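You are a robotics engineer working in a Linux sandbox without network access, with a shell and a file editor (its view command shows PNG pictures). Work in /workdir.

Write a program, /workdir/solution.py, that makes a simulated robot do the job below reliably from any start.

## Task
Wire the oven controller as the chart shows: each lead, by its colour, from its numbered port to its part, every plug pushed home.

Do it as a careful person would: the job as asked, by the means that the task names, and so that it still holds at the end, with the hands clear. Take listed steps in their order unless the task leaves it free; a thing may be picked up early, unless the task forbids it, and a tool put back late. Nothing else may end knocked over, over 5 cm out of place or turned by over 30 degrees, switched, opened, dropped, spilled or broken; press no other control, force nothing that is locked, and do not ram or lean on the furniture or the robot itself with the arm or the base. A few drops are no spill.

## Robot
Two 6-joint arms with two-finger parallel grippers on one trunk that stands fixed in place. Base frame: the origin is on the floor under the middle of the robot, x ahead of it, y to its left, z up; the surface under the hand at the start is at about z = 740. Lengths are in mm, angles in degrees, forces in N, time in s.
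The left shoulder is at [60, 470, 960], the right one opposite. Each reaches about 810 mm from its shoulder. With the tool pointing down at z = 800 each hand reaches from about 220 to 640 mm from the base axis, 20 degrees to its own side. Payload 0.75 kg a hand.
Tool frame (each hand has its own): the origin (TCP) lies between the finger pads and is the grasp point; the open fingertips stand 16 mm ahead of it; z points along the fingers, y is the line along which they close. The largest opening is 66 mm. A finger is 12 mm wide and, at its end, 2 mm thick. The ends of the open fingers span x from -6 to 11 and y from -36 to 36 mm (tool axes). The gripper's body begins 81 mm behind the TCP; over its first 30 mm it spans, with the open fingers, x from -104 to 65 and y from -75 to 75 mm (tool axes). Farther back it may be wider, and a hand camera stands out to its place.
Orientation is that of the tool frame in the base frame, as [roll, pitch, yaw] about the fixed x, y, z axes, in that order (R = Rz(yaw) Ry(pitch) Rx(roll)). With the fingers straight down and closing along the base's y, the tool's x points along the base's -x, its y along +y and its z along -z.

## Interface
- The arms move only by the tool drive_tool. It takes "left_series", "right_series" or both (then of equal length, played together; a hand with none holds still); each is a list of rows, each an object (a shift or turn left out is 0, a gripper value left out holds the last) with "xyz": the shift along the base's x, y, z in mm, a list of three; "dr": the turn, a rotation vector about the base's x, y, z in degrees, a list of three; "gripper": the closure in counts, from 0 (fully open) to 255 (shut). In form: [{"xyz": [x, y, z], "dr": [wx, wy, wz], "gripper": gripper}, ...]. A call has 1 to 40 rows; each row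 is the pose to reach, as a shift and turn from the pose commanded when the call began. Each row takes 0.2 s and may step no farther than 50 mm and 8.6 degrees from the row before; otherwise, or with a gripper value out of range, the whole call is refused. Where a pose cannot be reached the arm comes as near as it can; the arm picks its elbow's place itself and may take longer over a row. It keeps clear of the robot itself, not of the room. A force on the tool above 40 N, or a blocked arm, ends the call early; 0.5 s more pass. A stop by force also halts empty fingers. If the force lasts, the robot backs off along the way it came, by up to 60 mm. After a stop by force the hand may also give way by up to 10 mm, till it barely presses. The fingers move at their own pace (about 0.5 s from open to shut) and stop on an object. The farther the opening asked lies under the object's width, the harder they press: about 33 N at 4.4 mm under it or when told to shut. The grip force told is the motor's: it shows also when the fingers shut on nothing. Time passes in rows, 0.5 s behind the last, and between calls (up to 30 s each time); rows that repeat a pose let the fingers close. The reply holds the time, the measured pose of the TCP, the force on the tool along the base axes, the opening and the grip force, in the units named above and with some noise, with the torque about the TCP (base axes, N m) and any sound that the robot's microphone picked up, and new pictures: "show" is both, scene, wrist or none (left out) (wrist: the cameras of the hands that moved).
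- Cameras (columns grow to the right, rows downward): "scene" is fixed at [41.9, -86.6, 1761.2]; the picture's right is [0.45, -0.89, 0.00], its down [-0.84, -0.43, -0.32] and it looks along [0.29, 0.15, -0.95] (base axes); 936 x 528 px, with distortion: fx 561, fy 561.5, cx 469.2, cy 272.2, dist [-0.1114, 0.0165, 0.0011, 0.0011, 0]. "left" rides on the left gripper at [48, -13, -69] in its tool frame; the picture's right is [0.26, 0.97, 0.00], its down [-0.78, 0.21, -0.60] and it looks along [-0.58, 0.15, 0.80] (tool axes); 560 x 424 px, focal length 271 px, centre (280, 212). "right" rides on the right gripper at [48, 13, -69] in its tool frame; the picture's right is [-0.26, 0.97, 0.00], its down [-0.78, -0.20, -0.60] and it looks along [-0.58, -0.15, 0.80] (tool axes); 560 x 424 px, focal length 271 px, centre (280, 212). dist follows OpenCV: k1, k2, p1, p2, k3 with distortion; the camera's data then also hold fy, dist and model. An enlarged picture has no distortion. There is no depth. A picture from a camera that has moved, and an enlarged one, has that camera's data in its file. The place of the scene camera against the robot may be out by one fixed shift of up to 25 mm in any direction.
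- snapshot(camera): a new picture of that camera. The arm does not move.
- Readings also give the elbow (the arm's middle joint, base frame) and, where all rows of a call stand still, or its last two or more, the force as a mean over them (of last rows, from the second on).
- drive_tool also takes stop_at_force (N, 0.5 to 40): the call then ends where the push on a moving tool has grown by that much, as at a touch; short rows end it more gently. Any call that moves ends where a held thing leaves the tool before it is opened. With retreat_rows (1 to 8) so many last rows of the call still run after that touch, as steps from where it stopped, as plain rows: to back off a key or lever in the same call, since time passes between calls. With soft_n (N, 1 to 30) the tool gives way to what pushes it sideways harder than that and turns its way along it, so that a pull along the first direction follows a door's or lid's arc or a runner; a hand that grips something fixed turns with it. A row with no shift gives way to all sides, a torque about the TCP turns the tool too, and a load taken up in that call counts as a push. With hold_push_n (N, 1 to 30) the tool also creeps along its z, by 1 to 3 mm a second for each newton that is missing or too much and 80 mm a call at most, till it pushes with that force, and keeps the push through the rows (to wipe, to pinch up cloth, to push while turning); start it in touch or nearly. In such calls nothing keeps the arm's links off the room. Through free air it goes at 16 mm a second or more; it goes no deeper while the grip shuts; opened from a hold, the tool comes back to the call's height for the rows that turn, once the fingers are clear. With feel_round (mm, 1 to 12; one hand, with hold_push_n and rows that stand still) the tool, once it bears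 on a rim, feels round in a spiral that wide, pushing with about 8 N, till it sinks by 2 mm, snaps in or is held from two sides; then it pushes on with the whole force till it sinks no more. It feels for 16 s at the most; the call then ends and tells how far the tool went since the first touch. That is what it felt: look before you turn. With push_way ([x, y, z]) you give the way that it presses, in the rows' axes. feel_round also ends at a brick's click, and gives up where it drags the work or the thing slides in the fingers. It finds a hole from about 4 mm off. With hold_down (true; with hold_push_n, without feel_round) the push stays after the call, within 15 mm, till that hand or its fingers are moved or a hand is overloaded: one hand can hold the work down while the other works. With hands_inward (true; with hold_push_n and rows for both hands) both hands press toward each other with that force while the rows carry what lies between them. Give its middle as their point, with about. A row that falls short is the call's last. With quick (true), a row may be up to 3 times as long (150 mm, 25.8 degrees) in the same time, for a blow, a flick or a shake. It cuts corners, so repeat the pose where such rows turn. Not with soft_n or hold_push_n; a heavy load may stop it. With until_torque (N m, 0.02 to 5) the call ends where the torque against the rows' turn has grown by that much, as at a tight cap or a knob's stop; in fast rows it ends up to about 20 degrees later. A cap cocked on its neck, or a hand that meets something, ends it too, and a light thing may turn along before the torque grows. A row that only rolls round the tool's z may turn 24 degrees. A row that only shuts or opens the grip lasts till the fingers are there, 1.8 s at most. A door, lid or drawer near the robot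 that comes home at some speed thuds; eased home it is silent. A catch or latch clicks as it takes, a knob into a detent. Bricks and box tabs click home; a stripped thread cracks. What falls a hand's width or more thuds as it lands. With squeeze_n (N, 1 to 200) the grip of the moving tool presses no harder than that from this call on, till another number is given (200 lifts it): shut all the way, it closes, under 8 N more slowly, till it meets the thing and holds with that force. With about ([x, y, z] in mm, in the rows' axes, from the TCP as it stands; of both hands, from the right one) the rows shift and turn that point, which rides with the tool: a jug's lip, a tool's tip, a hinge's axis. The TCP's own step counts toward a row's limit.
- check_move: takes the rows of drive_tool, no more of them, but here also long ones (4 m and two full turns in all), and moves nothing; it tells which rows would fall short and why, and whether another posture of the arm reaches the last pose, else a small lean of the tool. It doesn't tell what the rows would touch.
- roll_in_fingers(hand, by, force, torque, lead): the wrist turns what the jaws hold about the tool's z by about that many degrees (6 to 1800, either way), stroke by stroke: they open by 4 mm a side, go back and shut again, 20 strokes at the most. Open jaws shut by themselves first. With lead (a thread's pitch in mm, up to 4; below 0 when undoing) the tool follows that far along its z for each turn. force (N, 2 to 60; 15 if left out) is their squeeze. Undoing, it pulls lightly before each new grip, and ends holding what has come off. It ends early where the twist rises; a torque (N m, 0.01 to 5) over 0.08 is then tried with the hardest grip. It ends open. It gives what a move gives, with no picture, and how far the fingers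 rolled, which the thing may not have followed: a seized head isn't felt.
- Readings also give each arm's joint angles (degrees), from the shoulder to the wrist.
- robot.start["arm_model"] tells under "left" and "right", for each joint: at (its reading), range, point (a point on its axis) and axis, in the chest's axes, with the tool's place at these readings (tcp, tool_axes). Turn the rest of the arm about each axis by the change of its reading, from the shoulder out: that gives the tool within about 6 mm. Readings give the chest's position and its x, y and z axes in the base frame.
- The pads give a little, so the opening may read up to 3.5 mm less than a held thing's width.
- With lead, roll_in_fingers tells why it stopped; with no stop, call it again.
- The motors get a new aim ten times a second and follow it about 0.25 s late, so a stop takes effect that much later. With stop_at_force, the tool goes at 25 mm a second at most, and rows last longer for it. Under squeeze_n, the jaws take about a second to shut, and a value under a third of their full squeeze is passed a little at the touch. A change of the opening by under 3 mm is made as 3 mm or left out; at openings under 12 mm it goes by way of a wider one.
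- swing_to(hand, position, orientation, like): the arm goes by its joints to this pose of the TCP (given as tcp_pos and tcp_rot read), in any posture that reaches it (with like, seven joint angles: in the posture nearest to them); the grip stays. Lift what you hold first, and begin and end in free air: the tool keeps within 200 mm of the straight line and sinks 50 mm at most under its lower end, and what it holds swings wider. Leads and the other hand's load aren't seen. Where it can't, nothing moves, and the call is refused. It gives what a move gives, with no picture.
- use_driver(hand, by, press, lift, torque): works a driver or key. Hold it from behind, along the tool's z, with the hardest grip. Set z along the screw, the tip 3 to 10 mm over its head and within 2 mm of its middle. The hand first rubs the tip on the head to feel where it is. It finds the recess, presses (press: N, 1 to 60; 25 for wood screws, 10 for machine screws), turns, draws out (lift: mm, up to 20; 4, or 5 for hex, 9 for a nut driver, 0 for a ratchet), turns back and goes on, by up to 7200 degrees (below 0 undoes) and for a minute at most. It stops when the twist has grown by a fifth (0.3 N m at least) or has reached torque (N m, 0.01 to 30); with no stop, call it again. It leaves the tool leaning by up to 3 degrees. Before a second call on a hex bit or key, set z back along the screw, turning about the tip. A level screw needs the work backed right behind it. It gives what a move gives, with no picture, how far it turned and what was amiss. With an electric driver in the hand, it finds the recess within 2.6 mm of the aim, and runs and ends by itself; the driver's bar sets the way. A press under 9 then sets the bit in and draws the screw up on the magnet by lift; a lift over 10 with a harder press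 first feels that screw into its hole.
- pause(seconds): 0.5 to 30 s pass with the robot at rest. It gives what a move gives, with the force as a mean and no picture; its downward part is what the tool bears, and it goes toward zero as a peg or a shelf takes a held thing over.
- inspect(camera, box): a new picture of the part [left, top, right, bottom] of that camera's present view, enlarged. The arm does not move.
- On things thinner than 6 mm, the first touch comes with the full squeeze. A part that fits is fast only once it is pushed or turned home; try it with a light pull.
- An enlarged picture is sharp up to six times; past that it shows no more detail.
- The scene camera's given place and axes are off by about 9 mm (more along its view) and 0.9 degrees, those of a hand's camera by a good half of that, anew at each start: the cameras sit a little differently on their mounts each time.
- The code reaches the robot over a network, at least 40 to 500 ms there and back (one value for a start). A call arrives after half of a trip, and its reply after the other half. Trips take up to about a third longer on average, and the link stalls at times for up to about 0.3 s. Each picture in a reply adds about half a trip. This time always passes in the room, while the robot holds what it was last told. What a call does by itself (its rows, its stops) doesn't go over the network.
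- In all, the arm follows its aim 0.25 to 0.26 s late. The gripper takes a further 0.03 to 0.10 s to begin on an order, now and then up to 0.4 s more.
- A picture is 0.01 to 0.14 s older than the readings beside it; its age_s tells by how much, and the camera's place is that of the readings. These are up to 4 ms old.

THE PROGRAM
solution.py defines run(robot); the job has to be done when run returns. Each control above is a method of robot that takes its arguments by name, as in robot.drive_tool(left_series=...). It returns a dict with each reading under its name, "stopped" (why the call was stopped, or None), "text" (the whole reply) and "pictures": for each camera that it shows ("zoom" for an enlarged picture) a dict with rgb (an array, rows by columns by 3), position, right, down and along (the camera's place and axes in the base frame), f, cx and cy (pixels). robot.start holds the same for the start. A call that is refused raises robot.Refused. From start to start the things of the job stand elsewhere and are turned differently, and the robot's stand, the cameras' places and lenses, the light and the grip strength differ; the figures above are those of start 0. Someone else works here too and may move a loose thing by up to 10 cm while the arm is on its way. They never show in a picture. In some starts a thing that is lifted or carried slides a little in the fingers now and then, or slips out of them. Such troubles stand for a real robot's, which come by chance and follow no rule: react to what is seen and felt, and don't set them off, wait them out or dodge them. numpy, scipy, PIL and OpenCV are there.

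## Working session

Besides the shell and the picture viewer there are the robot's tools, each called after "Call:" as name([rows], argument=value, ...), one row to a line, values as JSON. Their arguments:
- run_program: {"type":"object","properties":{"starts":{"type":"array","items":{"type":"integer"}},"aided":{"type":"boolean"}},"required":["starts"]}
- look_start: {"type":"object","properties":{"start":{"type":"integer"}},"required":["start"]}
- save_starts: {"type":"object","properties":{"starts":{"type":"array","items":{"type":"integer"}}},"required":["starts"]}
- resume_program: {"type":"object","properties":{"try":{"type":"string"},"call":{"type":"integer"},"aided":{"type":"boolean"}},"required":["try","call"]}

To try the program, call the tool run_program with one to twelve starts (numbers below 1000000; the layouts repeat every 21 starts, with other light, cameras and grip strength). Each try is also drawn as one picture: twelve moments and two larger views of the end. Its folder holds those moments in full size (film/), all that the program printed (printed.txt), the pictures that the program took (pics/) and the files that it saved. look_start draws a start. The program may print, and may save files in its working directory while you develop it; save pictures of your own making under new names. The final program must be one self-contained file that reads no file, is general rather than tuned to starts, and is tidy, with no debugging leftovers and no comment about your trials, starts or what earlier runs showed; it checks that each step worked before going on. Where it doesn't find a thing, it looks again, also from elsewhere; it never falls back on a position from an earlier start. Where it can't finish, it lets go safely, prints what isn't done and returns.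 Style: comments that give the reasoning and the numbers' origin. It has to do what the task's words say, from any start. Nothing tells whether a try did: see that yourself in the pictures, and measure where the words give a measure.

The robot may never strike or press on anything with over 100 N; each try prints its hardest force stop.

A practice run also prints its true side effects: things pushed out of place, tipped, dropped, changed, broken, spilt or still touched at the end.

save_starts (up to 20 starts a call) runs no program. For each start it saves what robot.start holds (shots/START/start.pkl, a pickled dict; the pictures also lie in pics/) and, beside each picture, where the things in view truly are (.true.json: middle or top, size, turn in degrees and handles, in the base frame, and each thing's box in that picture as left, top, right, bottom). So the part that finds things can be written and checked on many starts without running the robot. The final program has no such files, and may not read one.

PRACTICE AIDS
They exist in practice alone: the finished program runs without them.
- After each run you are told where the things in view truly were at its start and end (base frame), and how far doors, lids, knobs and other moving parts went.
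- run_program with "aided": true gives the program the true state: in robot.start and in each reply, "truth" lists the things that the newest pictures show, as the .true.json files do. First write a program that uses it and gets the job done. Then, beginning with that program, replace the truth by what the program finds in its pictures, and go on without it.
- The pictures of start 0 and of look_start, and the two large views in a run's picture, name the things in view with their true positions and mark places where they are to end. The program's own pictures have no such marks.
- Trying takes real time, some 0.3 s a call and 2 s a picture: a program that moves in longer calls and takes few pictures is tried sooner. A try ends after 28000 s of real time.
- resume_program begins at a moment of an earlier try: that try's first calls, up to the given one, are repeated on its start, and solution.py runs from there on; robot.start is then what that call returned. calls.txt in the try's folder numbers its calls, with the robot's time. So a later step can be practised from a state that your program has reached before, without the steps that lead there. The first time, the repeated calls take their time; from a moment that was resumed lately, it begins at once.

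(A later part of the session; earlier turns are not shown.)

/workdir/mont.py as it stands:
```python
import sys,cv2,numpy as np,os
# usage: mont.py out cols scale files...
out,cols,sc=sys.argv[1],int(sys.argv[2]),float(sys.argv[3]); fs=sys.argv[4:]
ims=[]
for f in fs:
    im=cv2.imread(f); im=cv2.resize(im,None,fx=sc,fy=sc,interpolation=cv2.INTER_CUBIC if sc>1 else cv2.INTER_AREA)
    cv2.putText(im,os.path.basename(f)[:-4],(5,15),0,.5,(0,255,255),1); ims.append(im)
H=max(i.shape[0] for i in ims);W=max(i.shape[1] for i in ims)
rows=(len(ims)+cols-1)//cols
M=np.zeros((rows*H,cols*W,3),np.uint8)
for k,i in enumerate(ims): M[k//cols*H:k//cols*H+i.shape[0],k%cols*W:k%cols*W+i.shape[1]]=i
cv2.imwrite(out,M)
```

```bash
cd /workdir && cat src/c_models.py src/d_arms.py
```

```text
# ---------------------------------------------------------------- the board
# All work is laid out in the board's frame: the origin is on the table under
# port 3, x runs into the board, y to the left, z up. The sizes are measured
# from enlarged pictures; where the board stands is found anew on each run.

SOCKET_Z, SOCKET_RADIUS = 40.0, 3.6
PLATE_TOP, PLATE_ENDS, ROUNDING = 8.0, (-461.0, 382.0), 4.7
LABEL_Z = (63.9, 82.2)
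DISPLAY = (20.8, 94.3, 79.3, 103.1)
TALLEST = 160.0  # the probe on top of SONDA
# name: middle y, width, depth, top, label width, colour (the table being grey 115)
BOXES = {
    "FONTE": (310.0, 99.6, 80.5, 89.4, 58.3, (40, 42, 46)),
    "SONDA": (185.0, 69.8, 80.5, 89.4, 58.3, (45, 80, 130)),
    "controller": (0.0, 210.0, 90.3, 109.4, 0, (150, 150, 150)),
    "GAS": (-195.0, 74.9, 80.5, 89.4, 58.3, (140, 115, 25)),
    "FAISCA": (-300.0, 69.8, 80.5, 89.4, 58.3, (120, 35, 35)),
    "ALARME": (-398.5, 63.2, 72.1, 89.2, 50.8, (85, 92, 105)),
}
PARTS = [name for name in BOXES if name != "controller"]
SOCKETS = {f"port {n}": 40.0 * (3 - n) for n in range(1, 6)}
SOCKETS.update({name: BOXES[name][0] for name in PARTS})
CORNERS = np.array([[[0, y - w / 2, PLATE_TOP], [depth, y + w / 2, top]]
                    for y, w, depth, top, _, _ in BOXES.values()])
LIGHTER, DARKER, LESS_BROWN = (1, 1, 1), (-1, -1, -1), (0, 0.4, 1)
X, Y, Z = np.eye(3)


def clear_of_boxes(points, eye):
    """Which points no box hides from eye."""
    way = (eye - points)[:, None] + 1e-9
    near = (CORNERS[:, 0] + 1.5 - points[:, None]) / way
    far = (CORNERS[:, 1] - 1.5 - points[:, None]) / way
    enters, leaves = np.minimum(near, far).max(2), np.maximum(near, far).min(2)
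    return ~((leaves > enters) & (leaves > 0)).any(1)


def board_outline(eye, empty=tuple(SOCKETS)):
    """Empty sockets, labels, the display, the plate's foot and the boxes' silhouettes."""
    outline = Outline()
    angle = np.linspace(0, 2 * np.pi, 16, endpoint=False)
    ring = np.outer(np.cos(angle), Y) + np.outer(np.sin(angle), Z)
    for name in empty:
        middle = np.array([0, SOCKETS[name], SOCKET_Z])
        outline.add(middle + SOCKET_RADIUS * ring, np.cross(X, ring), ring, LIGHTER)
    labels = [(y - w / 2, y + w / 2, *LABEL_Z, DARKER) for y, _, _, _, w, _ in BOXES.values() if w]
    for y0, y1, z0, z1, step in labels + [(*DISPLAY, LIGHTER)]:
        for z, out in ((z0, -Z), (z1, Z)):
            outline.add(spaced([0, y0, z], [0, y1, z], 12), Y, out, step)
        for y, out in ((y0, -Y), (y1, Y)):
            outline.add(spaced([0, y, z0], [0, y, z1], 6), Z, out, step)
    foot = spaced([0.5, PLATE_ENDS[0], 0.8], [0.5, PLATE_ENDS[1], 0.8], 100)
    outline.add(foot, Y, -X - Z, LESS_BROWN)
    # A rounded edge shows where the line of sight grazes it.
    for core in CORNERS + [[ROUNDING], [-ROUNDING]]:
        for axis, along in enumerate((X, Y, Z)):
            for ends in ((0, 0), (0, 1), (1, 0), (1, 1)):
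                pick = np.insert(ends, axis, 0)
                start = core[pick, range(3)]
                length = core[1, axis] - core[0, axis]
                out = (2 * pick - 1) * (1 - along)
                grazing = unit(np.cross(along, start - eye))
                grazing *= np.sign(grazing @ out)
                if (grazing * out > -1e-9).all():
                    edge = spaced(start, start + length * along, int(length / 9))
                    outline.add(edge + ROUNDING * grazing, along, grazing)
    model = outline.arrays()
    return model[:, clear_of_boxes(model[0], eye)]


def board_patches(eye):
    """Points on the board's faces with their tones, for a first rough match."""
    points, colours = [], []

    def patch(low, high, colour, pitch=9.0):
        grid = [spaced(a, b, max(1, int((b - a) / pitch))) for a, b in zip(low, high)]
        grid = np.stack(np.meshgrid(*grid), -1).reshape(-1, 3)
        points.append(grid)
        colours.append(np.tile(colour, (len(grid), 1)))

    for (low, high), (y, _, _, top, label, colour) in zip(CORNERS, BOXES.values()):
        patch(low, [0, high[1], 53 if label else 30], colour)
        patch([0, low[1], top], high, 1.25 * np.array(colour), 14)
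        if label:
            patch([0, y - label / 2, LABEL_Z[0]], [0, y + label / 2, LABEL_Z[1]], (130, 130, 130), 6)
    patch([0, DISPLAY[0], DISPLAY[2]], [0, DISPLAY[1], DISPLAY[3]], (40, 35, 35), 7)
    patch([0, PLATE_ENDS[0], 5], [0, PLATE_ENDS[1], 5], (125, 98, 70))
    patch([-22, PLATE_ENDS[0], 0], [-22, PLATE_ENDS[1], 0], (115, 115, 115))
    for (left, _), (_, right) in zip(CORNERS, CORNERS[1:]):
        patch([0, right[1], PLATE_TOP], [30, left[1], PLATE_TOP], (110, 85, 60), 7)
    points, colours = np.vstack(points), np.vstack(colours)
    seen = clear_of_boxes(points, eye)
    return points[seen], tone(colours[seen]) - tone([115, 115, 115])


def likeness(tones, expected, width=0.25):
    """1 where tones match, falling to 0; brightness counts half, as shading changes it."""
    return np.exp(-0.5 * (((tones - expected) * [0.5, 1, 1]) ** 2).sum(-1) / width ** 2)


# ---------------------------------------------------------------- a plug
# Its frame: the origin in the middle of the coloured barrel, x along the pin.
# Barrel 14 by 28 mm, pin 30 mm, black sleeve 10 mm.

BARREL_RADIUS, BARREL_HALF = 7.0, 13.9
PIN_RADIUS, PIN_TIP = 3.1, 43.5
SLEEVE_END, SLEEVE_RADII = -24.0, (3.0, 4.1)
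# colour: tone against the table
COLOURS = {"red": (-0.35, 1.25, 0.0), "green": (-0.35, -0.85, 0.5), "blue": (-0.15, -0.65, -0.65),
           "yellow": (0.0, 0.15, 1.25), "white": (0.45, 0.0, 0.0)}
# colour: how red, green and blue change from the barrel to something grey
FADING = {"red": (-2, 1, 1), "green": (1, -1.6, 0.4), "blue": (1, 0.3, -1.5),
          "yellow": (-0.7, -0.6, 1.3), "white": DARKER}


def plug_outline(eye, colour):
    outline = Outline()
    distance = np.hypot(eye[1], eye[2])
    toward = np.array([0, eye[1], eye[2]]) / distance
    across = np.cross(X, toward)

    def sides(x0, x1, r0, r1, count, step):
        x, r = spaced(x0, x1, count)[:, None], spaced(r0, r1, count)[:, None]
        taper = (r1 - r0) / (x1 - x0)
        cosine = np.clip((r0 + taper * (eye[0] - x0)) / distance, -0.95, 0.95)
        for side in (-1, 1):
            out = cosine * toward + side * np.sqrt(1 - cosine ** 2) * across
            outline.add(x * X + r * out, X + taper * out, out, step)

    def rim(x, radius, facing, count, step):
        # Of an end that faces the eye the far half is silhouette, else the near half.
        angle = np.linspace(-1.15, 1.15, count) + np.pi * (facing * (eye[0] - x) > 0)
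        out = np.outer(np.cos(angle), toward) + np.outer(np.sin(angle), across)
        along = np.cross(X, out)
        corner = (x - 0.8 * facing) * X + (radius - 0.8) * out  # rims are rounded by 0.8 mm
        grazing = unit(np.cross(along, corner - eye))
        grazing *= np.sign((grazing * (facing * X + out)).sum(1))[:, None]
        outline.add(corner + 0.8 * grazing, along, grazing, step)

    sides(-BARREL_HALF + 1, BARREL_HALF - 1, BARREL_RADIUS, BARREL_RADIUS, 14, FADING[colour])
    for facing in (-1, 1):
        rim(facing * BARREL_HALF, BARREL_RADIUS, facing, 13, FADING[colour])
    sides(BARREL_HALF, PIN_TIP, PIN_RADIUS, PIN_RADIUS, 12, (0, 0, 0))
    rim(PIN_TIP, PIN_RADIUS, 1, 9, (0, 0, 0))
    sides(SLEEVE_END, -BARREL_HALF, *SLEEVE_RADII, 5, LIGHTER)
    # Drop the points whose line of sight runs through another piece of the plug.
    model = outline.arrays()
    sight = model[0][:, None] + np.linspace(0.5, 40, 40)[:, None] * unit(eye - model[0])[:, None]
    joints = [SLEEVE_END, -BARREL_HALF, BARREL_HALF, PIN_TIP + 0.1]
    piece = np.searchsorted(joints, sight[..., 0])
    radius = np.array([2.6, 3.9, BARREL_RADIUS + 0.2, PIN_RADIUS + 0.2, 0])[piece]
    other = piece != np.searchsorted(joints, model[0][:, :1])
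    return model[:, ~(other & (np.hypot(sight[..., 1], sight[..., 2]) < radius)).any(1)]


# ---------------------------------------------------------------- the fingers
# Each is a wedge, measured from pictures at several openings (tool frame).

TIP_FRONT, TIP_BACK, TIP_Z, TIP_THICK = -1.8, 8.1, 16.0, 2.06
FRONT_EDGE = np.array([-0.355, 0.098, -1])  # from the tip up the inner face
BACK_EDGE = np.array([0.204, 0.426, -1])  # from the tip up the outer face


def finger_outline(opening):
    outline = Outline()
    for side in (-1, 1):
        mirror = np.array([1, side, 1])
        front = np.array([TIP_FRONT, opening / 2, TIP_Z]) * mirror
        back = np.array([TIP_BACK, opening / 2, TIP_Z]) * mirror
        outer = back + side * TIP_THICK * Y
        outline.add(spaced(front, front + 44 * FRONT_EDGE * mirror, 20), FRONT_EDGE * mirror, -side * Y, LIGHTER)
        outline.add(spaced(outer, outer + 32 * BACK_EDGE * mirror, 20), BACK_EDGE * mirror, side * Y + Z, LIGHTER)
        outline.add(spaced(front, back, 10), X, -side * Y, LIGHTER)
    return outline.arrays()


def mask_fingers(view, mount, opening, margin=0.5):
    """Takes the fingers, grown by margin mm, and their round roots out of view.free."""
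    for side in (-1, 1):
        def section(up):
            front, back = TIP_FRONT + up * FRONT_EDGE[0], TIP_BACK + up * BACK_EDGE[0]
            inner = opening / 2 + up * FRONT_EDGE[1] - margin
            outer = opening / 2 + TIP_THICK + up * BACK_EDGE[1] + margin
            return [(x, side * y, TIP_Z - up) for x in (front - margin, back + margin) for y in (inner, outer)]
        root = [(x, side * (opening / 2 + y), z) for x, z in ((29, -42), (29, -60), (10, -30), (-25, -70))
                for y in (8, 60)]
        for solid in (section(-margin) + section(80), root):
            uv = np.clip(view.pixels(mount, solid), -5000, 5000)
            cv2.fillConvexPoly(view.free, cv2.convexHull(np.int32(np.round(uv))), 0)


# ---------------------------------------------------------------- the arms

TURNING = [0, 1, 3, 4, 5, 6]  # the third of the seven joint readings is fixed


class Kinematics:
    """The arm as robot.start describes it, in the base frame."""

    def __init__(self, model, chest):
        self.rest = np.array(model["at"])[TURNING]
        self.limits = np.array(model["range"])[TURNING]
        self.points = carry(chest, model["point"])[TURNING]
        self.axes = unit(np.array(model["axis"])[TURNING]) @ chest[:3, :3].T
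        self.tool = chest @ frame(np.transpose(model["tool_axes"]), model["tcp"])
        self.shoulder = self.points[1]
        self.hand_length = np.linalg.norm(self.tool[:3, 3] - self.points[4])

    def forward(self, joints):
        """The tool's pose, and its change for a degree of each joint."""
        T, axes, points = np.eye(4), [], []
        for axis, point, R in zip(self.axes, self.points, turn(self.axes * (joints - self.rest)[:, None])):
            axes.append(T[:3, :3] @ axis)
            points.append(carry(T, point))
            link = pose(point - R @ point)
            link[:3, :3] = R
            T = T @ link
        T = T @ self.tool
        return T, np.vstack([np.transpose(axes), np.radians(np.cross(axes, T[:3, 3] - points)).T])

    def inverse(self, goal, joints):
        """The joint angles for goal, in the posture of the given ones."""
        for _ in range(40):
            T, slopes = self.forward(joints)
            step = np.linalg.solve(slopes.T @ slopes + 1e-3 * np.eye(6), slopes.T @ gap(goal, T))
            joints = joints + step / max(1, np.abs(step).max() / 15)
            if np.abs(step).max() < 1e-3:
                break
        return joints


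class Calibration:
    """A Kalman filter for where the board stands and what the joints' readings
    are off by. Each arm has six steady offsets, and six small ones that hold only
    near the posture of its last picture (sag and play)."""

    STEADY = np.array([1.5, 1.5, 1.5, 3.0, 3.0, 3.0])  # degrees; the hand is off by 2 to 6
    LOCAL = np.array([0.10, 0.15, 0.25, 0.25, 0.2, 0.25])  # scatter left by steady offsets

    def __init__(self, place, heading):
        self.state = np.r_[heading, place, np.zeros(24)]
        # The scene camera places the board to about 25 mm; the table's height is given.
        spread = np.r_[2.0, 20, 20, 3, self.STEADY, self.LOCAL, self.STEADY, self.LOCAL]
        self.covariance = np.diag(spread ** 2)
        self.posture = {}

    @staticmethod
    def slots(side):
        first = 4 if side == "left" else 16
        return slice(first, first + 6), slice(first + 6, first + 12)

    def board(self):
        return pose(self.state[1:4], self.state[0])

    def memory(self, side, joints):
        return np.exp(-np.linalg.norm(joints - self.posture.get(side, joints)) / 50)

    def offsets(self, side, joints):
        steady, local = self.slots(side)
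        return self.state[steady] + self.memory(side, joints) * self.state[local]

    def predict(self, arm):
        """The camera's pose on the board, its slopes to the state, and its covariance."""
        steady, local = self.slots(arm.side)
        kept = max(self.memory(arm.side, arm.joints) - 0.01, 0)
        self.posture[arm.side] = arm.joints
        self.state[local] *= kept
        self.covariance[local] *= kept
        self.covariance[:, local] *= kept
        self.covariance[local, local] += np.diag((1 - kept ** 2) * self.LOCAL ** 2)
        camera = arm.camera()
        slopes = np.zeros((6, len(self.state)))
        for k in [*range(4), *range(steady.start, steady.stop)]:
            self.state[k] += 0.01
            slopes[:, k] = gap(arm.camera(), camera) / 0.01
            self.state[k] -= 0.01
        slopes[:, local] = slopes[:, steady]
        return camera, slopes, slopes @ self.covariance @ slopes.T + 1e-4 * np.eye(6)

    def update(self, slopes, prior, fit):
        gain = self.covariance @ slopes.T @ np.linalg.inv(prior)
        self.state += gain @ fit.x
        self.covariance -= gain @ (prior - fit.covariance) @ gain.T
```

```bash
cd /workdir && cat src/e_hand.py dev/x1.py
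```

```text
LEAN = 25.0
FINGERS_DOWN = np.diag([-1.0, 1, -1, 1])


def hand_pose(position, heading=0.0, lean=LEAN, roll=0.0):
    return pose(position, heading, roll=roll) @ pose(pitch=lean) @ FINGERS_DOWN


class Arm:
    def __init__(self, cell, side):
        self.cell, self.side = cell, side
        start = cell.robot.start
        chest = frame(np.transpose(start["chest axes"]), start["chest position"])
        self.kinematics = Kinematics(start["arm_model"][side], chest)
        self.read(start)
        self.aim = self.told.copy()
        view = View(start["pictures"][side])
        self.mount = inv(self.told) @ view.told
        self.nominal = self.mount.copy()

    def read(self, reply):
        side = self.side
        axes = Rotation.from_euler("xyz", reply[side + "_tcp_rot"], degrees=True).as_matrix()
        self.told = frame(axes, reply[side + "_tcp_pos"])
        self.joints = self.kinematics.inverse(self.told, np.array(reply[side + "_joint angles"])[TURNING])
        self.opening = reply[side + "_opening"]
        self.force = np.array(reply[side + "_contact_force"])

    def tool(self):
        calibration = self.cell.calibration
        true = self.kinematics.forward(self.joints + calibration.offsets(self.side, self.joints))[0]
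        return inv(calibration.board()) @ true

    def camera(self):
        return self.tool() @ self.mount

    def joints_for(self, goal, near=None):
        calibration = self.cell.calibration
        true = self.kinematics.inverse(calibration.board() @ goal, self.joints if near is None else near)
        return true - calibration.offsets(self.side, true - calibration.offsets(self.side, self.joints))

    def fit_mount(self, view):
        model = finger_outline(self.opening)
        brightness = np.log(view.rgb.mean(2) + 20)

        def contrast(shifts):
            def at(points):
                seen = (points - (self.nominal[:3, 3] + shifts)[:, None]) @ self.nominal[:3, :3]
                return sample(brightness, view.project(seen))
            return np.clip(at(model[0] + model[2]) - at(model[0] - model[2]), -0.5, 0.5).sum(1)
        shift, _ = search(contrast, np.full(3, 4.5), [(1, 2500), (0.35, 800), (0.12, 400)])
        fit = Fit([view], lambda eye: model, lambda x: nudge(self.nominal, x),
                  np.diag([0.3, 0.3, 0.3, 4.5, 4.5, 4.5]) ** 2, (4, 3, 2, 2), np.r_[0, 0, 0, shift])
        self.mount = nudge(self.nominal, fit.x)
        log('mount', self.side, fit.x, fit.found, fit.share)
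        return fit.share > 0.7

    def snapshot(self, box=None):
        robot = self.cell.robot
        if box is None:
            picture = robot.snapshot(camera=self.side)["pictures"][self.side]
        else:
            picture = robot.inspect(camera=self.side, box=box)["pictures"]["zoom"]
        return self.view(picture)

    def view(self, picture):
        view = View(picture)
        mask_fingers(view, self.mount, self.opening)
        record(self, view, picture)
        return view

    def locate(self, views):
        calibration = self.cell.calibration
        camera, slopes, prior = calibration.predict(self)
        start, reaches = None, (5, 3, 2, 2)
        if np.sqrt(np.trace(prior[:3, :3])) > 1.0:
            root = np.linalg.cholesky(prior)
            score = matcher(views[0], camera)
            best, _ = search(lambda z: score(z @ root.T) - 0.5 * (z ** 2).sum(1), np.ones(6),
                             [(1, 2000), (0.4, 800), (0.2, 400), (0.1, 300), (0.05, 300)])
            start, reaches = root @ best, (8, 6, 4, 3, 2, 2)
        fit = Fit(views, lambda eye: board_outline(eye, self.cell.empty), lambda x: nudge(camera, x),
                  prior, reaches, start)
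        good = fit.found >= 20 and fit.share > (0.5 if start is None else 0.7)
        log('locate', self.side, fit.x, np.sqrt(np.diag(prior)), fit.found, round(fit.share, 2), good)
        if good:
            calibration.update(slopes, prior, fit)
        return good

    def send(self, aims, **options):
        rows = []
        for aim in aims:
            change = gap(aim, self.aim)
            rows.append({"xyz": change[3:].tolist(), "dr": change[:3].tolist()})
        if "gripper" in options:
            for row in rows:
                row["gripper"] = options["gripper"]
            del options["gripper"]
        reply = self.cell.robot.drive_tool(**{self.side + "_series": rows}, **options)
        self.aim = aims[-1]
        self.cell.read(reply)
        lag = self.kinematics.inverse(self.aim, self.joints) - self.joints
        log('send', self.side, len(rows), self.tool()[:3, 3], 'q', self.joints, 'lag', lag, 'F', self.force, self.opening, reply['stopped'])
        return reply

    def go(self, goal, step=35.0, rest=1, **options):
        change = gap(self.kinematics.forward(self.joints_for(goal))[0], self.told)
        count = int(max(1, np.ceil(np.linalg.norm(change[3:]) / step), np.ceil(np.linalg.norm(change[:3]) / 7)))
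        return self.send([nudge(self.aim, change * min(k / count, 1)) for k in range(1, count + 1 + rest)], **options)


def matcher(view, camera):
    """A score for many changes of the camera's pose at once: how well the board's colours then fit."""
    points, expected = board_patches(camera[:3, 3])
    tones = view.tones()

    def score(changes):
        seen = (points - (camera[:3, 3] + changes[:, 3:])[:, None]) @ (turn(changes[:, :3]) @ camera[:3, :3])
        uv = np.clip(view.project(seen), -9, 9999)
        return (view.shows(uv) * (likeness(sample(tones, uv), expected) - 0.4)).sum(1)
    return score


def find_board(view):
    """The board's pose in the base frame from the scene camera."""
    guess = pose((520, 0, 740))
    camera = inv(guess) @ view.told
    score = matcher(view, camera)

    def changes(places):
        rotvec = np.c_[0 * places[:, :2], -places[:, 2]]
        eye = np.einsum("nij,nj->ni", turn(rotvec), camera[:3, 3] - np.c_[places[:, :2], 0 * places[:, 0]])
        return np.c_[rotvec, eye - camera[:3, 3]]
    best, value = search(lambda places: score(changes(places)), np.array([70, 130, 7.0]),
                         [(1, 4000), (0.3, 1000), (0.1, 500), (0.03, 300)])
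    return guess[:3, 3] + [best[0], best[1], 0], best[2], value


class Cell:
    def __init__(self, robot):
        self.robot = robot
        self.empty = list(SOCKETS)
        place, heading, value = find_board(View(robot.start["pictures"]["scene"]))
        log('board', place, heading, value)
        self.calibration = Calibration(place, heading)
        self.arms = {side: Arm(self, side) for side in ("left", "right")}
        for side, arm in self.arms.items():
            arm.fit_mount(View(robot.start["pictures"][side]))
            arm.locate([arm.view(robot.start["pictures"][side])])

    def read(self, reply):
        for arm in self.arms.values():
            arm.read(reply)


GRIP = hand_pose((0,0,0)) @ pose((-3.1, 0, -11.4))
def settle(arm, goal, tol=0.7, n=4, **kw):
    for k in range(n):
        arm.go(goal, **kw)
        if np.linalg.norm(gap(goal, arm.tool())[3:]) < tol: break
def plugs(cell, reply):
    B = inv(cell.calibration.board())
    return [(t['name'].split()[0], carry(B, t['centre']), t['yaw']+90, t['tilt']) for t in reply['truth'] if 'plug' in t['name']]
def run(robot):
    cell = Cell(robot); arm = cell.arms['right']
    for p,l in (((-160,-150,150),10),((-130,-330,110),25),((-110,-200,90),25)):
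        settle(arm, hand_pose(p,0,l), 5); arm.locate([arm.snapshot()])
    log('state', cell.calibration.state)
    base = hand_pose((-70,-300,60))
    settle(arm, base)
    log('friction test')
    a0 = arm.aim.copy()
    for ax in np.eye(3):
        for d in (2,4,6,9,6,4,2,0,-2,-5,-8,-5,-2,0):
            arm.send([shifted(a0, ax*d)]*2)
    log('dither test')
    for k in range(2):
        arm.send([shifted(a0, np.array(d)) for d in [(8,8,12),(-8,-8,-12),(6,6,9),(-5,-5,-7),(3,3,5),(-2,-2,-3),(0,0,0),(0,0,0)]])
    col,c,hd,_ = [p for p in plugs(cell, robot.start) if p[0]=='green'][0]
    P = pose(c, hd) @ pose((-9.5,0,0)); P[2,3] = 7
    settle(arm, shifted(P,(0,0,45)) @ GRIP, 2, gripper=120)
    v = arm.snapshot(); arm.locate([v]); cam = arm.camera()
    place = lambda x: P @ pose(x[:3], x[3], x[4])
    fit = Fit([v], lambda eye: plug_outline(eye, col), lambda x: inv(place(x)) @ cam, np.diag([4,4,1.5,5,3.])**2, (10,7,5,3,2,2))
    log('plug', fit.x, fit.found, fit.share, np.sqrt(np.diag(fit.covariance)))
    P = place(fit.x*[1,1,0,1,0])
    settle(arm, shifted(P,(0,0,14)) @ GRIP, 1)
    arm.snapshot()
    settle(arm, shifted(P,(0,0,-1)) @ GRIP, 1, n=2)
    arm.snapshot()
    r = arm.send([arm.aim]*5, gripper=255); log(r['text'].replace('\n',' | '))
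    arm.snapshot()
    log('in hand', gap(inv(arm.tool()) @ P, inv(GRIP)))
    settle(arm, shifted(P,(0,0,50)) @ GRIP, 3)
    arm.snapshot(); arm.snapshot([187,100,373,241])
    settle(arm, pose((-43.5-12,-300,40)) @ GRIP, .6, n=5)
    v = arm.snapshot(); arm.locate([v]); arm.snapshot([200,120,360,241])
    r = robot.pause(seconds=0.5); log([p for p in plugs(cell, r) if p[0]=='green'])
```

View /workdir/start0/pics/000_scene.png

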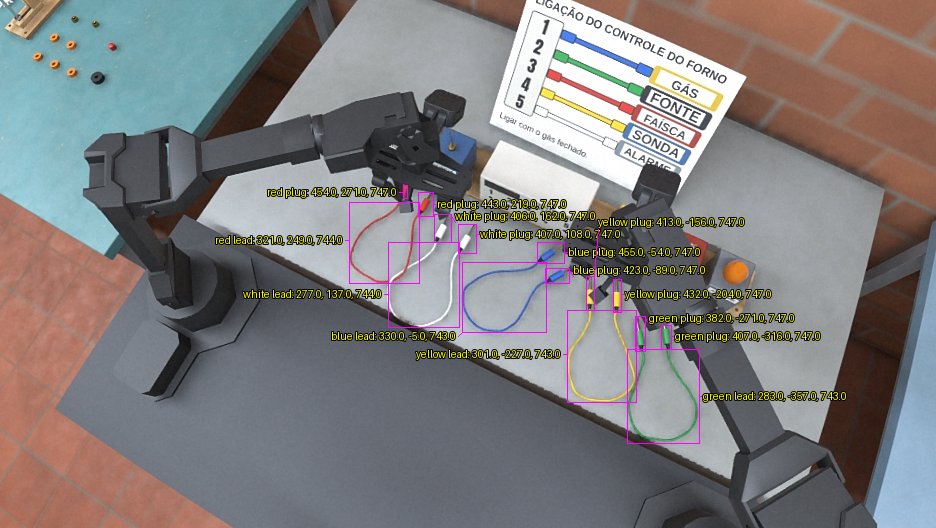

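```bash
cd /workdir && ls runs/006_start11 runs/006_start11/pics && tail -30 runs/006_start11/log.txt | cut -c1-230 && tail -12 runs/006_start11/calls.txt | cut -c1-200
```

```text
runs/006_start11:
calls.txt
film
film.png
log.txt
pics
printed.txt
solution.py
views.pkl

runs/006_start11/pics:
000_left.json
000_left.png
000_right.json
000_right.png
000_scene.json
000_scene.png
003_right.json
003_right.png
007_right.json
007_right.png
009_right.json
009_right.png
069_right.json
069_right.png
075_right.json
075_right.png
079_right.json
079_right.png
081_right.json
081_right.png
084_right.json
084_right.png
085_zoom.json
085_zoom.png
092_right.json
092_right.png
093_zoom.json
093_zoom.png
send right 4 [ -67.45 -321.89   57.75] q [ 34.26  21.96 120.57 -45.76  29.75  85.85] lag [ 0.15 -0.54 -1.27  0.48  0.44 -0.12] F [-1.1 -2.2 -6.1] 34.9 None
send right 2 [ -64.84 -318.56   64.34] q [ 34.31  21.14 120.26 -45.    29.73  85.03] lag [-0.06 -0.58 -0.97  0.36  0.01  0.05] F [ 0.2  1.1 -6.3] 34.9 None
picture 6 right 271
locate right [-0.09  0.07 -0.08 -0.02 -0.19 -0.62] [0.23 0.22 0.26 1.23 1.1  1.08] 74 0.76 True
plug [ 3.77  3.02 -0.22 -0.38 -1.78] 76 0.88 [0.41 0.06 0.47 0.14 0.4 ]
send right 2 [ -58.25 -316.04   46.46] q [ 33.99  24.24 120.34 -52.24  25.76  93.11] lag [-0.01  1.6  -1.6   1.04  0.41 -0.41] F [-5.3 -2.5  4.6] 34.9 None
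send right 2 [ -61.63 -318.61   30.79] q [ 34.03  26.74 119.75 -52.18  26.02  93.72] lag [-0.01  1.38 -1.82  1.72  0.62 -1.58] F [-7.6 -7.2  5.2] 34.9 None
send right 2 [ -61.63 -317.3    31.34] q [ 34.02  26.71 119.39 -50.47  26.22  91.57] lag [ 0.02  1.19 -1.63  0.58  0.6  -0.46] F [-8.3 -6.5  2.2] 34.9 None
send right 2 [ -59.51 -317.69   32.48] q [ 34.    26.7  119.31 -51.68  26.29  92.63] lag [ 0.05  1.01 -1.36  0.72  0.49 -0.47] F [-2.9 -0.8  3.5] 34.9 None
picture 7 right 271
send right 2 [ -57.93 -317.39   22.07] q [ 34.01  28.54 119.21 -55.78  25.04  97.23] lag [ 0.09  1.46 -1.15  1.1   0.16 -0.83] F [-0.4  0.   4.8] 34.9 None
send right 2 [ -58.99 -316.59   19.11] q [ 34.04  28.93 119.25 -55.92  24.6   97.16] lag [ 0.09  1.55 -0.97  1.43  0.27 -0.94] F [0.8 1.2 8.3] 35.2 None
picture 8 right 271
send right 5 [ -59.14 -318.98   19.07] q [ 33.88  28.9  119.34 -55.94  24.9   97.06] lag [ 0.25  1.58 -1.06  1.45 -0.02 -0.84] F [-0.7 -2.   9. ] 12.5 None
time_s: 74.6 | left_tcp_pos: [261.8, 125.9, 1074.2] | left_tcp_rot: [179.2, -0.3, 180.0] | left_contact_force: [-0.8, 0.9, -0.2] | left_mean force: [-0.07, 0.45, -0.05] | left_torque: [0.0, 0.01, -0.01] | left_opening: 65.9 | left
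picture 9 right 271
in hand [-0.09  0.29  0.11  2.04  0.65 -0.49]
send right 3 [ -66.2  -318.17   55.11] q [ 34.19  22.68 119.31 -42.68  30.11  83.03] lag [ 0.09 -0.28 -0.83  0.24  0.27  0.15] F [ 6.7  3.7 -7.2] 12.5 None
send right 2 [ -62.53 -316.62   66.79] q [ 34.26  21.06 119.35 -43.18  30.37  83.32] lag [-0.13 -0.44 -0.91  0.03  0.3   0.28] F [ 2.1  2.2 -8. ] 12.5 None
picture 10 right 271
picture 11 right 815
send right 4 [ -51.22 -296.39   66.65] q [ 33.26  21.36 119.81 -43.71  21.33  70.44] lag [-0.13  1.35 -0.61  0.55  0.28 -0.57] F [0.4 3.3 2.7] 12.5 None
send right 2 [ -56.46 -300.12   52.35] q [ 33.24  23.17 119.99 -43.82  21.36  69.89] lag [ 0.02  1.46 -0.62  0.45  0.48 -0.22] F [2.5 2.1 3.6] 12.5 None
send right 2 [ -58.87 -301.76   49.83] q [ 33.23  23.35 120.16 -43.21  21.63  69.47] lag [ 0.18  1.34 -0.75 -0.24  0.37  0.55] F [-2.4 -2.   2.7] 12.5 None
send right 2 [ -58.48 -301.27   49.92] q [ 33.28  23.39 120.09 -43.39  21.63  69.86] lag [ 0.29  1.17 -0.79 -0.76  0.28  0.93] F [-0.6  0.3  3.5] 12.5 None
send right 2 [ -57.45 -301.33   50.47] q [ 33.31  23.38 120.12 -44.53  21.51  70.6 ] lag [ 0.38  1.01 -0.86 -0.16  0.31  0.59] F [ 0.4 -0.1  2. ] 12.5 None
picture 12 right 271
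locate right [-0.04 -0.02  0.03 -0.43  0.14 -0.35] [0.21 0.21 0.25 1.11 0.94 0.97] 75 0.88 True
picture 13 right 948
[('green', array([ -51.41, -303.15,   37.7 ]), 0.0, 90), ('green', array([ -67.73, -373.08,    6.7 ]), -15.0, 90)]
69 76.0 s drive_tool
70 77.1 s drive_tool
71 77.3 s snapshot
72 77.5 s inspect
73 79.0 s drive_tool
74 80.1 s drive_tool
75 81.1 s drive_tool
76 82.2 s drive_tool
77 83.2 s drive_tool
78 83.4 s snapshot
79 83.7 s inspect
80 84.9 s pause
```

```bash
cd /workdir && python3 mont.py tmp/m.png 2 1.0 runs/006_start11/pics/084_right.png runs/006_start11/pics/085_zoom.png runs/006_start11/pics/092_right.png runs/006_start11/pics/093_zoom.png && cat runs/006_start11/log.txt | sed -n '1,70p' | cut -c1-200
```

```text
board [496.72  16.98 740.  ] 1.03 336.9
mount left [-0.31  0.13 -0.31 -2.76  7.4   4.04] 98 0.98
picture 1 left 271
locate left [-1.53  0.96  0.1  -1.01 -7.15  1.41] [ 3.54  3.18  3.92 23.62 24.23 13.09] 336 0.99 True
mount right [ 0.11  0.24  0.46  3.68 -1.79  0.4 ] 97 0.97
picture 2 right 271
locate right [ 2.98  0.62  0.52  1.18 -0.93  3.25] [ 3.32  3.4   3.73 16.22 12.58 13.34] 319 0.98 True
send right 5 [-158.75 -152.51  157.02] q [ 54.73  17.53  99.51 -11.98  58.1   59.18] lag [ 0.41  1.2  -0.41 -0.21 -0.01  0.66] F [3.1 2.5 5.5] 65.9 None
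send right 2 [-161.48 -151.01  148.  ] q [ 55.34  18.66  99.68 -12.56  57.68  60.22] lag [ 0.2   1.3  -1.03  0.18  0.43  0.25] F [-1.  -3.6  3.2] 65.9 None
picture 3 right 271
locate right [ 0.27  0.07  0.22 -1.41 -0.5   0.16] [0.43 0.3  0.33 1.74 2.27 1.8 ] 192 0.96 True
send right 7 [-130.91 -326.42  104.78] q [ 36.83   5.12 134.06 -36.8   27.22  65.62] lag [ 0.13 -0.04  0.33 -2.01 -0.56  2.42] F [ 8.3  8.9 -4.3] 65.9 None
send right 2 [-130.27 -330.34  109.57] q [ 36.32   3.69 135.25 -38.74  26.17  67.08] lag [ 0.12 -0.03  0.19 -1.77 -0.41  2.22] F [ 7.4  7.  -3.4] 65.9 None
picture 4 right 271
locate right [-0.02  0.03  0.02  0.11  0.09 -0.05] [0.39 0.35 0.39 3.56 1.43 1.61] 191 0.87 True
send right 5 [-110.85 -203.53   93.17] q [ 50.61  20.21 114.12 -38.97  35.15  78.98] lag [ 0.18  1.04 -1.15  0.09  0.44  0.47] F [ -6.4 -10.3   1.2] 65.9 None
picture 5 right 271
locate right [ 0.06  0.01 -0.01 -0.17  0.71 -0.26] [0.31 0.24 0.3  1.21 1.35 1.5 ] 191 0.97 True
state [  0.19 497.13  21.97 739.65  -0.75  -0.47   0.58   1.56  -0.95  -1.33  -0.    -0.     0.02   0.01  -0.    -0.01  -0.51  -0.19  -0.02   2.73  -1.34  -0.76   0.04   0.05  -0.05   0.07  -0.03  -0.
send right 5 [ -68.68 -295.4    65.36] q [ 34.98  20.18 121.96 -43.67  22.54  71.62] lag [-0.04  1.51 -0.64 -0.41  0.2   0.57] F [2.3 2.8 3.3] 65.9 None
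send right 2 [ -68.96 -299.69   60.64] q [ 34.48  20.77 122.07 -43.59  22.44  71.16] lag [-0.    1.5  -0.39 -0.84  0.01  0.76] F [1.3 2.2 4. ] 65.9 None
send right 2 [ -69.78 -300.09   59.63] q [ 34.51  20.84 122.2  -43.79  22.4   71.15] lag [ 0.01  1.39 -0.25 -1.07 -0.15  0.95] F [1.5 3.5 4.5] 65.9 None
friction test
send right 2 [ -69.64 -301.48   58.64] q [ 34.29  20.95 122.22 -43.56  22.34  70.5 ] lag [ 0.04  1.47 -0.66 -0.94 -0.04  1.06] F [-2.3  0.3  4. ] 65.9 None
send right 2 [ -70.31 -302.57   55.95] q [ 34.15  21.31 122.23 -43.27  22.27  70.  ] lag [-0.01  1.31 -1.05 -0.88  0.1   1.01] F [-7.  -4.8  3.7] 65.9 None
send right 2 [ -68.96 -302.56   55.78] q [ 34.01  21.48 121.92 -42.76  22.34  69.35] lag [-0.05  1.34 -1.12 -1.03  0.08  1.11] F [-9.9 -5.3  3.7] 65.9 None
send right 2 [ -66.65 -303.58   54.78] q [ 33.72  21.84 121.56 -42.79  22.37  69.21] lag [-0.04  1.27 -1.34 -0.46  0.15  0.43] F [-9.6 -3.6  3.9] 65.9 None
send right 2 [ -66.61 -303.09   54.91] q [ 33.71  21.81 121.56 -42.59  22.23  69.1 ] lag [ 0.25  1.   -0.76 -1.2   0.19  1.36] F [-3.1 -3.2  2.7] 65.9 None
send right 2 [ -66.87 -302.3    55.17] q [ 33.91  21.79 121.6  -43.2   22.27  69.95] lag [ 0.23  0.83 -0.41 -0.95  0.09  1.06] F [2.8 1.5 1.4] 65.9 None
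send right 2 [ -68.02 -302.61   54.34] q [ 34.02  21.82 121.81 -43.71  22.24  70.59] lag [ 0.31  0.61 -0.25 -0.79  0.07  0.97] F [5.5 3.  2.2] 65.9 None
send right 2 [ -70.86 -302.59   53.01] q [ 34.26  21.78 122.21 -43.95  22.19  71.02] lag [ 0.26  0.45 -0.26 -0.92  0.06  1.09] F [6.9 3.6 0.6] 65.9 None
send right 2 [ -73.4  -304.06   51.18] q [ 34.3   21.81 122.62 -44.12  22.18  71.31] lag [ 0.4   0.23 -0.29 -1.11  0.02  1.35] F [ 6.9  4.8 -1.8] 65.9 None
send right 2 [ -76.46 -304.26   49.83] q [ 34.57  21.75 123.13 -44.76  22.05  72.16] lag [ 0.43  0.01 -0.25 -1.    0.07  1.33] F [ 7.8  4.3 -2.7] 65.9 None
send right 2 [ -80.25 -304.45   47.87] q [ 34.92  21.75 123.67 -45.41  22.02  73.14] lag [ 0.37 -0.28 -0.23 -0.88  0.04  1.19] F [10.   6.3 -5. ] 65.9 None
send right 2 [ -80.62 -304.34   47.8 ] q [ 34.91  21.72 123.72 -45.15  21.95  72.69] lag [ 0.09  0.03 -0.83 -0.61  0.17  0.8 ] F [ 0.8  1.8 -4.9] 65.9 None
send right 2 [ -79.13 -304.62   48.55] q [ 34.65  21.7  123.47 -44.3   21.98  71.59] lag [ 0.06  0.34 -1.15 -0.93  0.22  1.07] F [-6.  -2.7 -2.2] 65.9 None
send right 2 [ -76.4  -304.94   49.78] q [ 34.38  21.71 123.14 -44.13  21.98  71.2 ] lag [ 0.14  0.52 -1.19 -0.74  0.28  0.9 ] F [-6.9 -3.2 -1.4] 65.9 None
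send right 2 [ -75.38 -304.04   50.6 ] q [ 34.39  21.71 122.91 -43.89  22.05  71.21] lag [ 0.4   0.66 -1.23 -0.82  0.41  0.96] F [-6.3 -5.8 -1.2] 65.9 None
send right 2 [ -75.27 -302.42   51.2 ] q [ 34.58  21.72 122.7  -43.56  22.23  70.94] lag [ 0.48  0.79 -1.28 -0.98  0.43  1.29] F [-5.4 -5.3 -1.3] 65.9 None
send right 2 [ -74.19 -299.03   52.89] q [ 34.96  21.71 122.29 -43.58  22.45  71.12] lag [ 0.37  0.93 -1.14 -0.79  0.41  1.16] F [-6.9 -6.2  0.7] 65.9 None
send right 2 [ -73.1  -295.52   54.69] q [ 35.32  21.71 121.8  -43.23  22.76  70.92] lag [ 0.41  1.13 -1.05 -0.9   0.41  1.45] F [-8.3 -7.5  2.3] 65.9 None
send right 2 [ -72.61 -295.53   54.88] q [ 35.3   21.72 121.76 -43.43  22.74  71.08] lag [ 0.03  0.92 -0.61 -0.94  0.13  1.21] F [0.6 2.1 1.6] 65.9 None
send right 2 [ -72.2  -296.34   54.68] q [ 35.17  21.75 121.78 -43.49  22.7   71.12] lag [-0.11  0.76 -0.36 -1.05 -0.04  1.11] F [2.6 4.3 1.8] 65.9 None
send right 2 [ -71.79 -298.16   54.2 ] q [ 34.89  21.74 121.94 -43.69  22.46  71.09] lag [-0.1   0.62 -0.26 -1.01 -0.01  1.07] F [4.1 4.8 0.8] 65.9 None
send right 2 [ -72.68 -300.86   52.8 ] q [ 34.62  21.75 122.29 -43.84  22.29  71.16] lag [-0.1   0.48 -0.34 -1.03 -0.04  0.95] F [ 6.4  5.6 -0.9] 65.9 None
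send right 2 [ -72.66 -303.78   51.81] q [ 34.21  21.74 122.59 -44.01  21.99  71.11] lag [ 0.03  0.36 -0.38 -1.02  0.06  0.94] F [ 6.   5.7 -1.9] 65.9 None
send right 2 [ -72.12 -306.69   51.04] q [ 33.76  21.75 122.79 -44.09  21.75  70.72] lag [ 0.06  0.15 -0.2  -1.19 -0.    1.22] F [ 7.   5.8 -3.2] 65.9 None
send right 2 [ -73.09 -310.4    49.66] q [ 33.3   21.68 123.31 -44.27  21.35  70.67] lag [ 0.11  0.03 -0.34 -1.25  0.09  1.17] F [ 8.6  6.8 -4.9] 65.9 None
send right 2 [ -73.73 -309.6    49.33] q [ 33.5   21.73 123.3  -44.48  21.45  70.96] lag [ 0.33  0.17 -0.71 -0.8   0.3   0.98] F [ 2.7  1.  -4.9] 65.9 None
send right 2 [ -75.21 -307.95   49.64] q [ 33.79  21.65 123.27 -43.81  21.67  70.48] lag [ 0.45  0.45 -1.07 -1.22  0.38  1.57] F [-2.3 -3.8 -3.4] 65.9 None
send right 2 [ -75.52 -306.74   49.94] q [ 33.97  21.64 123.2  -43.67  21.76  70.4 ] lag [ 0.55  0.59 -1.25 -1.19  0.49  1.71] F [-5.9 -5.1 -0.9] 65.9 None
send right 2 [ -76.15 -305.91   49.9 ] q [ 34.2   21.69 123.06 -43.46  22.13  70.56] lag [ 0.32  0.22 -1.13 -0.83  0.37  0.92] F [-2.  -3.8 -3.7] 65.9 None
send right 2 [ -76.74 -306.18   49.9 ] q [ 34.21  21.65 123.04 -42.96  22.33  70.09] lag [ 0.31 -0.07 -1.14 -0.75  0.41  0.77] F [ 0.3 -1.8 -6.4] 65.9 None
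send right 2 [ -77.23 -306.54   50.4 ] q [ 34.21  21.54 123.01 -42.38  22.61  69.32] lag [ 0.31 -0.28 -1.13 -0.77  0.38  0.93] F [ 2.3  0.  -6.7] 65.9 None
send right 2 [ -76.43 -305.56   53.82] q [ 34.26  21.03 123.06 -42.41  22.61  69.21] lag [ 0.25 -0.24 -1.22  0.08  0.77  0.15] F [ 3.3  2.  -7.6] 65.9 None
send right 2 [ -75.65 -305.48   54.2 ] q [ 34.26  21.03 123.02 -42.83  22.56  69.59] lag [ 0.26  0.23 -1.14 -0.32  0.43  0.66] F [ 2.2  1.5 -2.8] 65.9 None
send right 2 [ -74.78 -304.92   54.8 ] q [ 34.29  21.01 123.   -43.41  22.41  70.17] lag [ 0.23  0.58 -1.09 -0.3   0.33  0.69] F [-1.7 -1.5  0.7] 65.9 None
send right 2 [ -73.98 -304.56   55.41] q [ 34.25  20.94 123.07 -43.97  22.11  70.67] lag [ 0.27  0.97 -1.14 -0.32  0.39  0.81] F [-1.9 -2.7  2.1] 65.9 None
send right 2 [ -72.89 -303.68   55.9 ] q [ 34.3   20.99 122.89 -44.2   22.1   70.99] lag [ 0.22  1.24 -0.94 -0.66  0.16  1.12] F [-3.4 -1.4  4.4] 65.9 None
send right 2 [ -71.92 -303.35   55.71] q [ 34.26  21.07 122.99 -45.31  21.63  72.23] lag [ 0.26  1.49 -1.03 -0.15  0.38  0.52] F [-1.3 -1.2  5. ] 65.9 None
send right 2 [ -71.76 -303.1    52.18] q [ 34.28  21.68 122.95 -46.35  21.24  73.37] lag [ 0.24  1.37 -0.97 -0.02  0.42  0.36] F [-1.3 -0.6  4.6] 65.9 None
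send right 2 [ -71.49 -303.06   49.76] q [ 34.27  22.09 122.98 -47.44  20.87  74.42] lag [ 0.25  1.45 -0.99  0.14  0.45  0.32] F [-0.1  0.2  5.1] 65.9 None
send right 2 [ -72.59 -302.7    49.33] q [ 34.25  22.07 122.98 -46.23  20.84  73.15] lag [ 0.27  0.98 -1.   -0.14  0.82  0.58] F [-1.  -1.3  0. ] 65.9 None
send right 2 [ -74.07 -303.63   48.72] q [ 34.26  22.07 122.96 -45.11  21.3   72.08] lag [ 0.25  0.48 -1.   -0.35  0.71  0.67] F [-0.8 -2.1 -3.3] 65.9 None
send right 2 [ -74.75 -303.69   48.33] q [ 34.3   22.12 122.87 -44.39  21.54  71.23] lag [ 0.22  0.11 -0.92 -0.47  0.71  0.87] F [ 0.6  0.3 -4.5] 65.9 None
dither test
send right 8 [ -74.97 -304.06   48.6 ] q [ 34.33  22.08 122.81 -44.15  21.85  71.01] lag [ 0.19  0.15 -0.86 -0.72  0.4   1.1 ] F [ 0.6 -0.3 -5.1] 65.9 None
send right 8 [ -75.37 -304.79   48.41] q [ 34.25  22.   123.08 -44.63  21.56  71.44] lag [ 0.27  0.24 -1.14 -0.24  0.7   0.67] F [-2.8 -1.7 -4.6] 65.9 None
send right 4 [ -67.45 -321.89   57.75] q [ 34.26  21.96 120.57 -45.76  29.75  85.85] lag [ 0.15 -0.54 -1.27  0.48  0.44 -0.12] F [-1.1 -2.2 -6.1] 34.9 None
send right 2 [ -64.84 -318.56   64.34] q [ 34.31  21.14 120.26 -45.    29.73  85.03] lag [-0.06 -0.58 -0.97  0.36  0.01  0.05] F [ 0.2  1.1 -6.3] 34.9 None
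```

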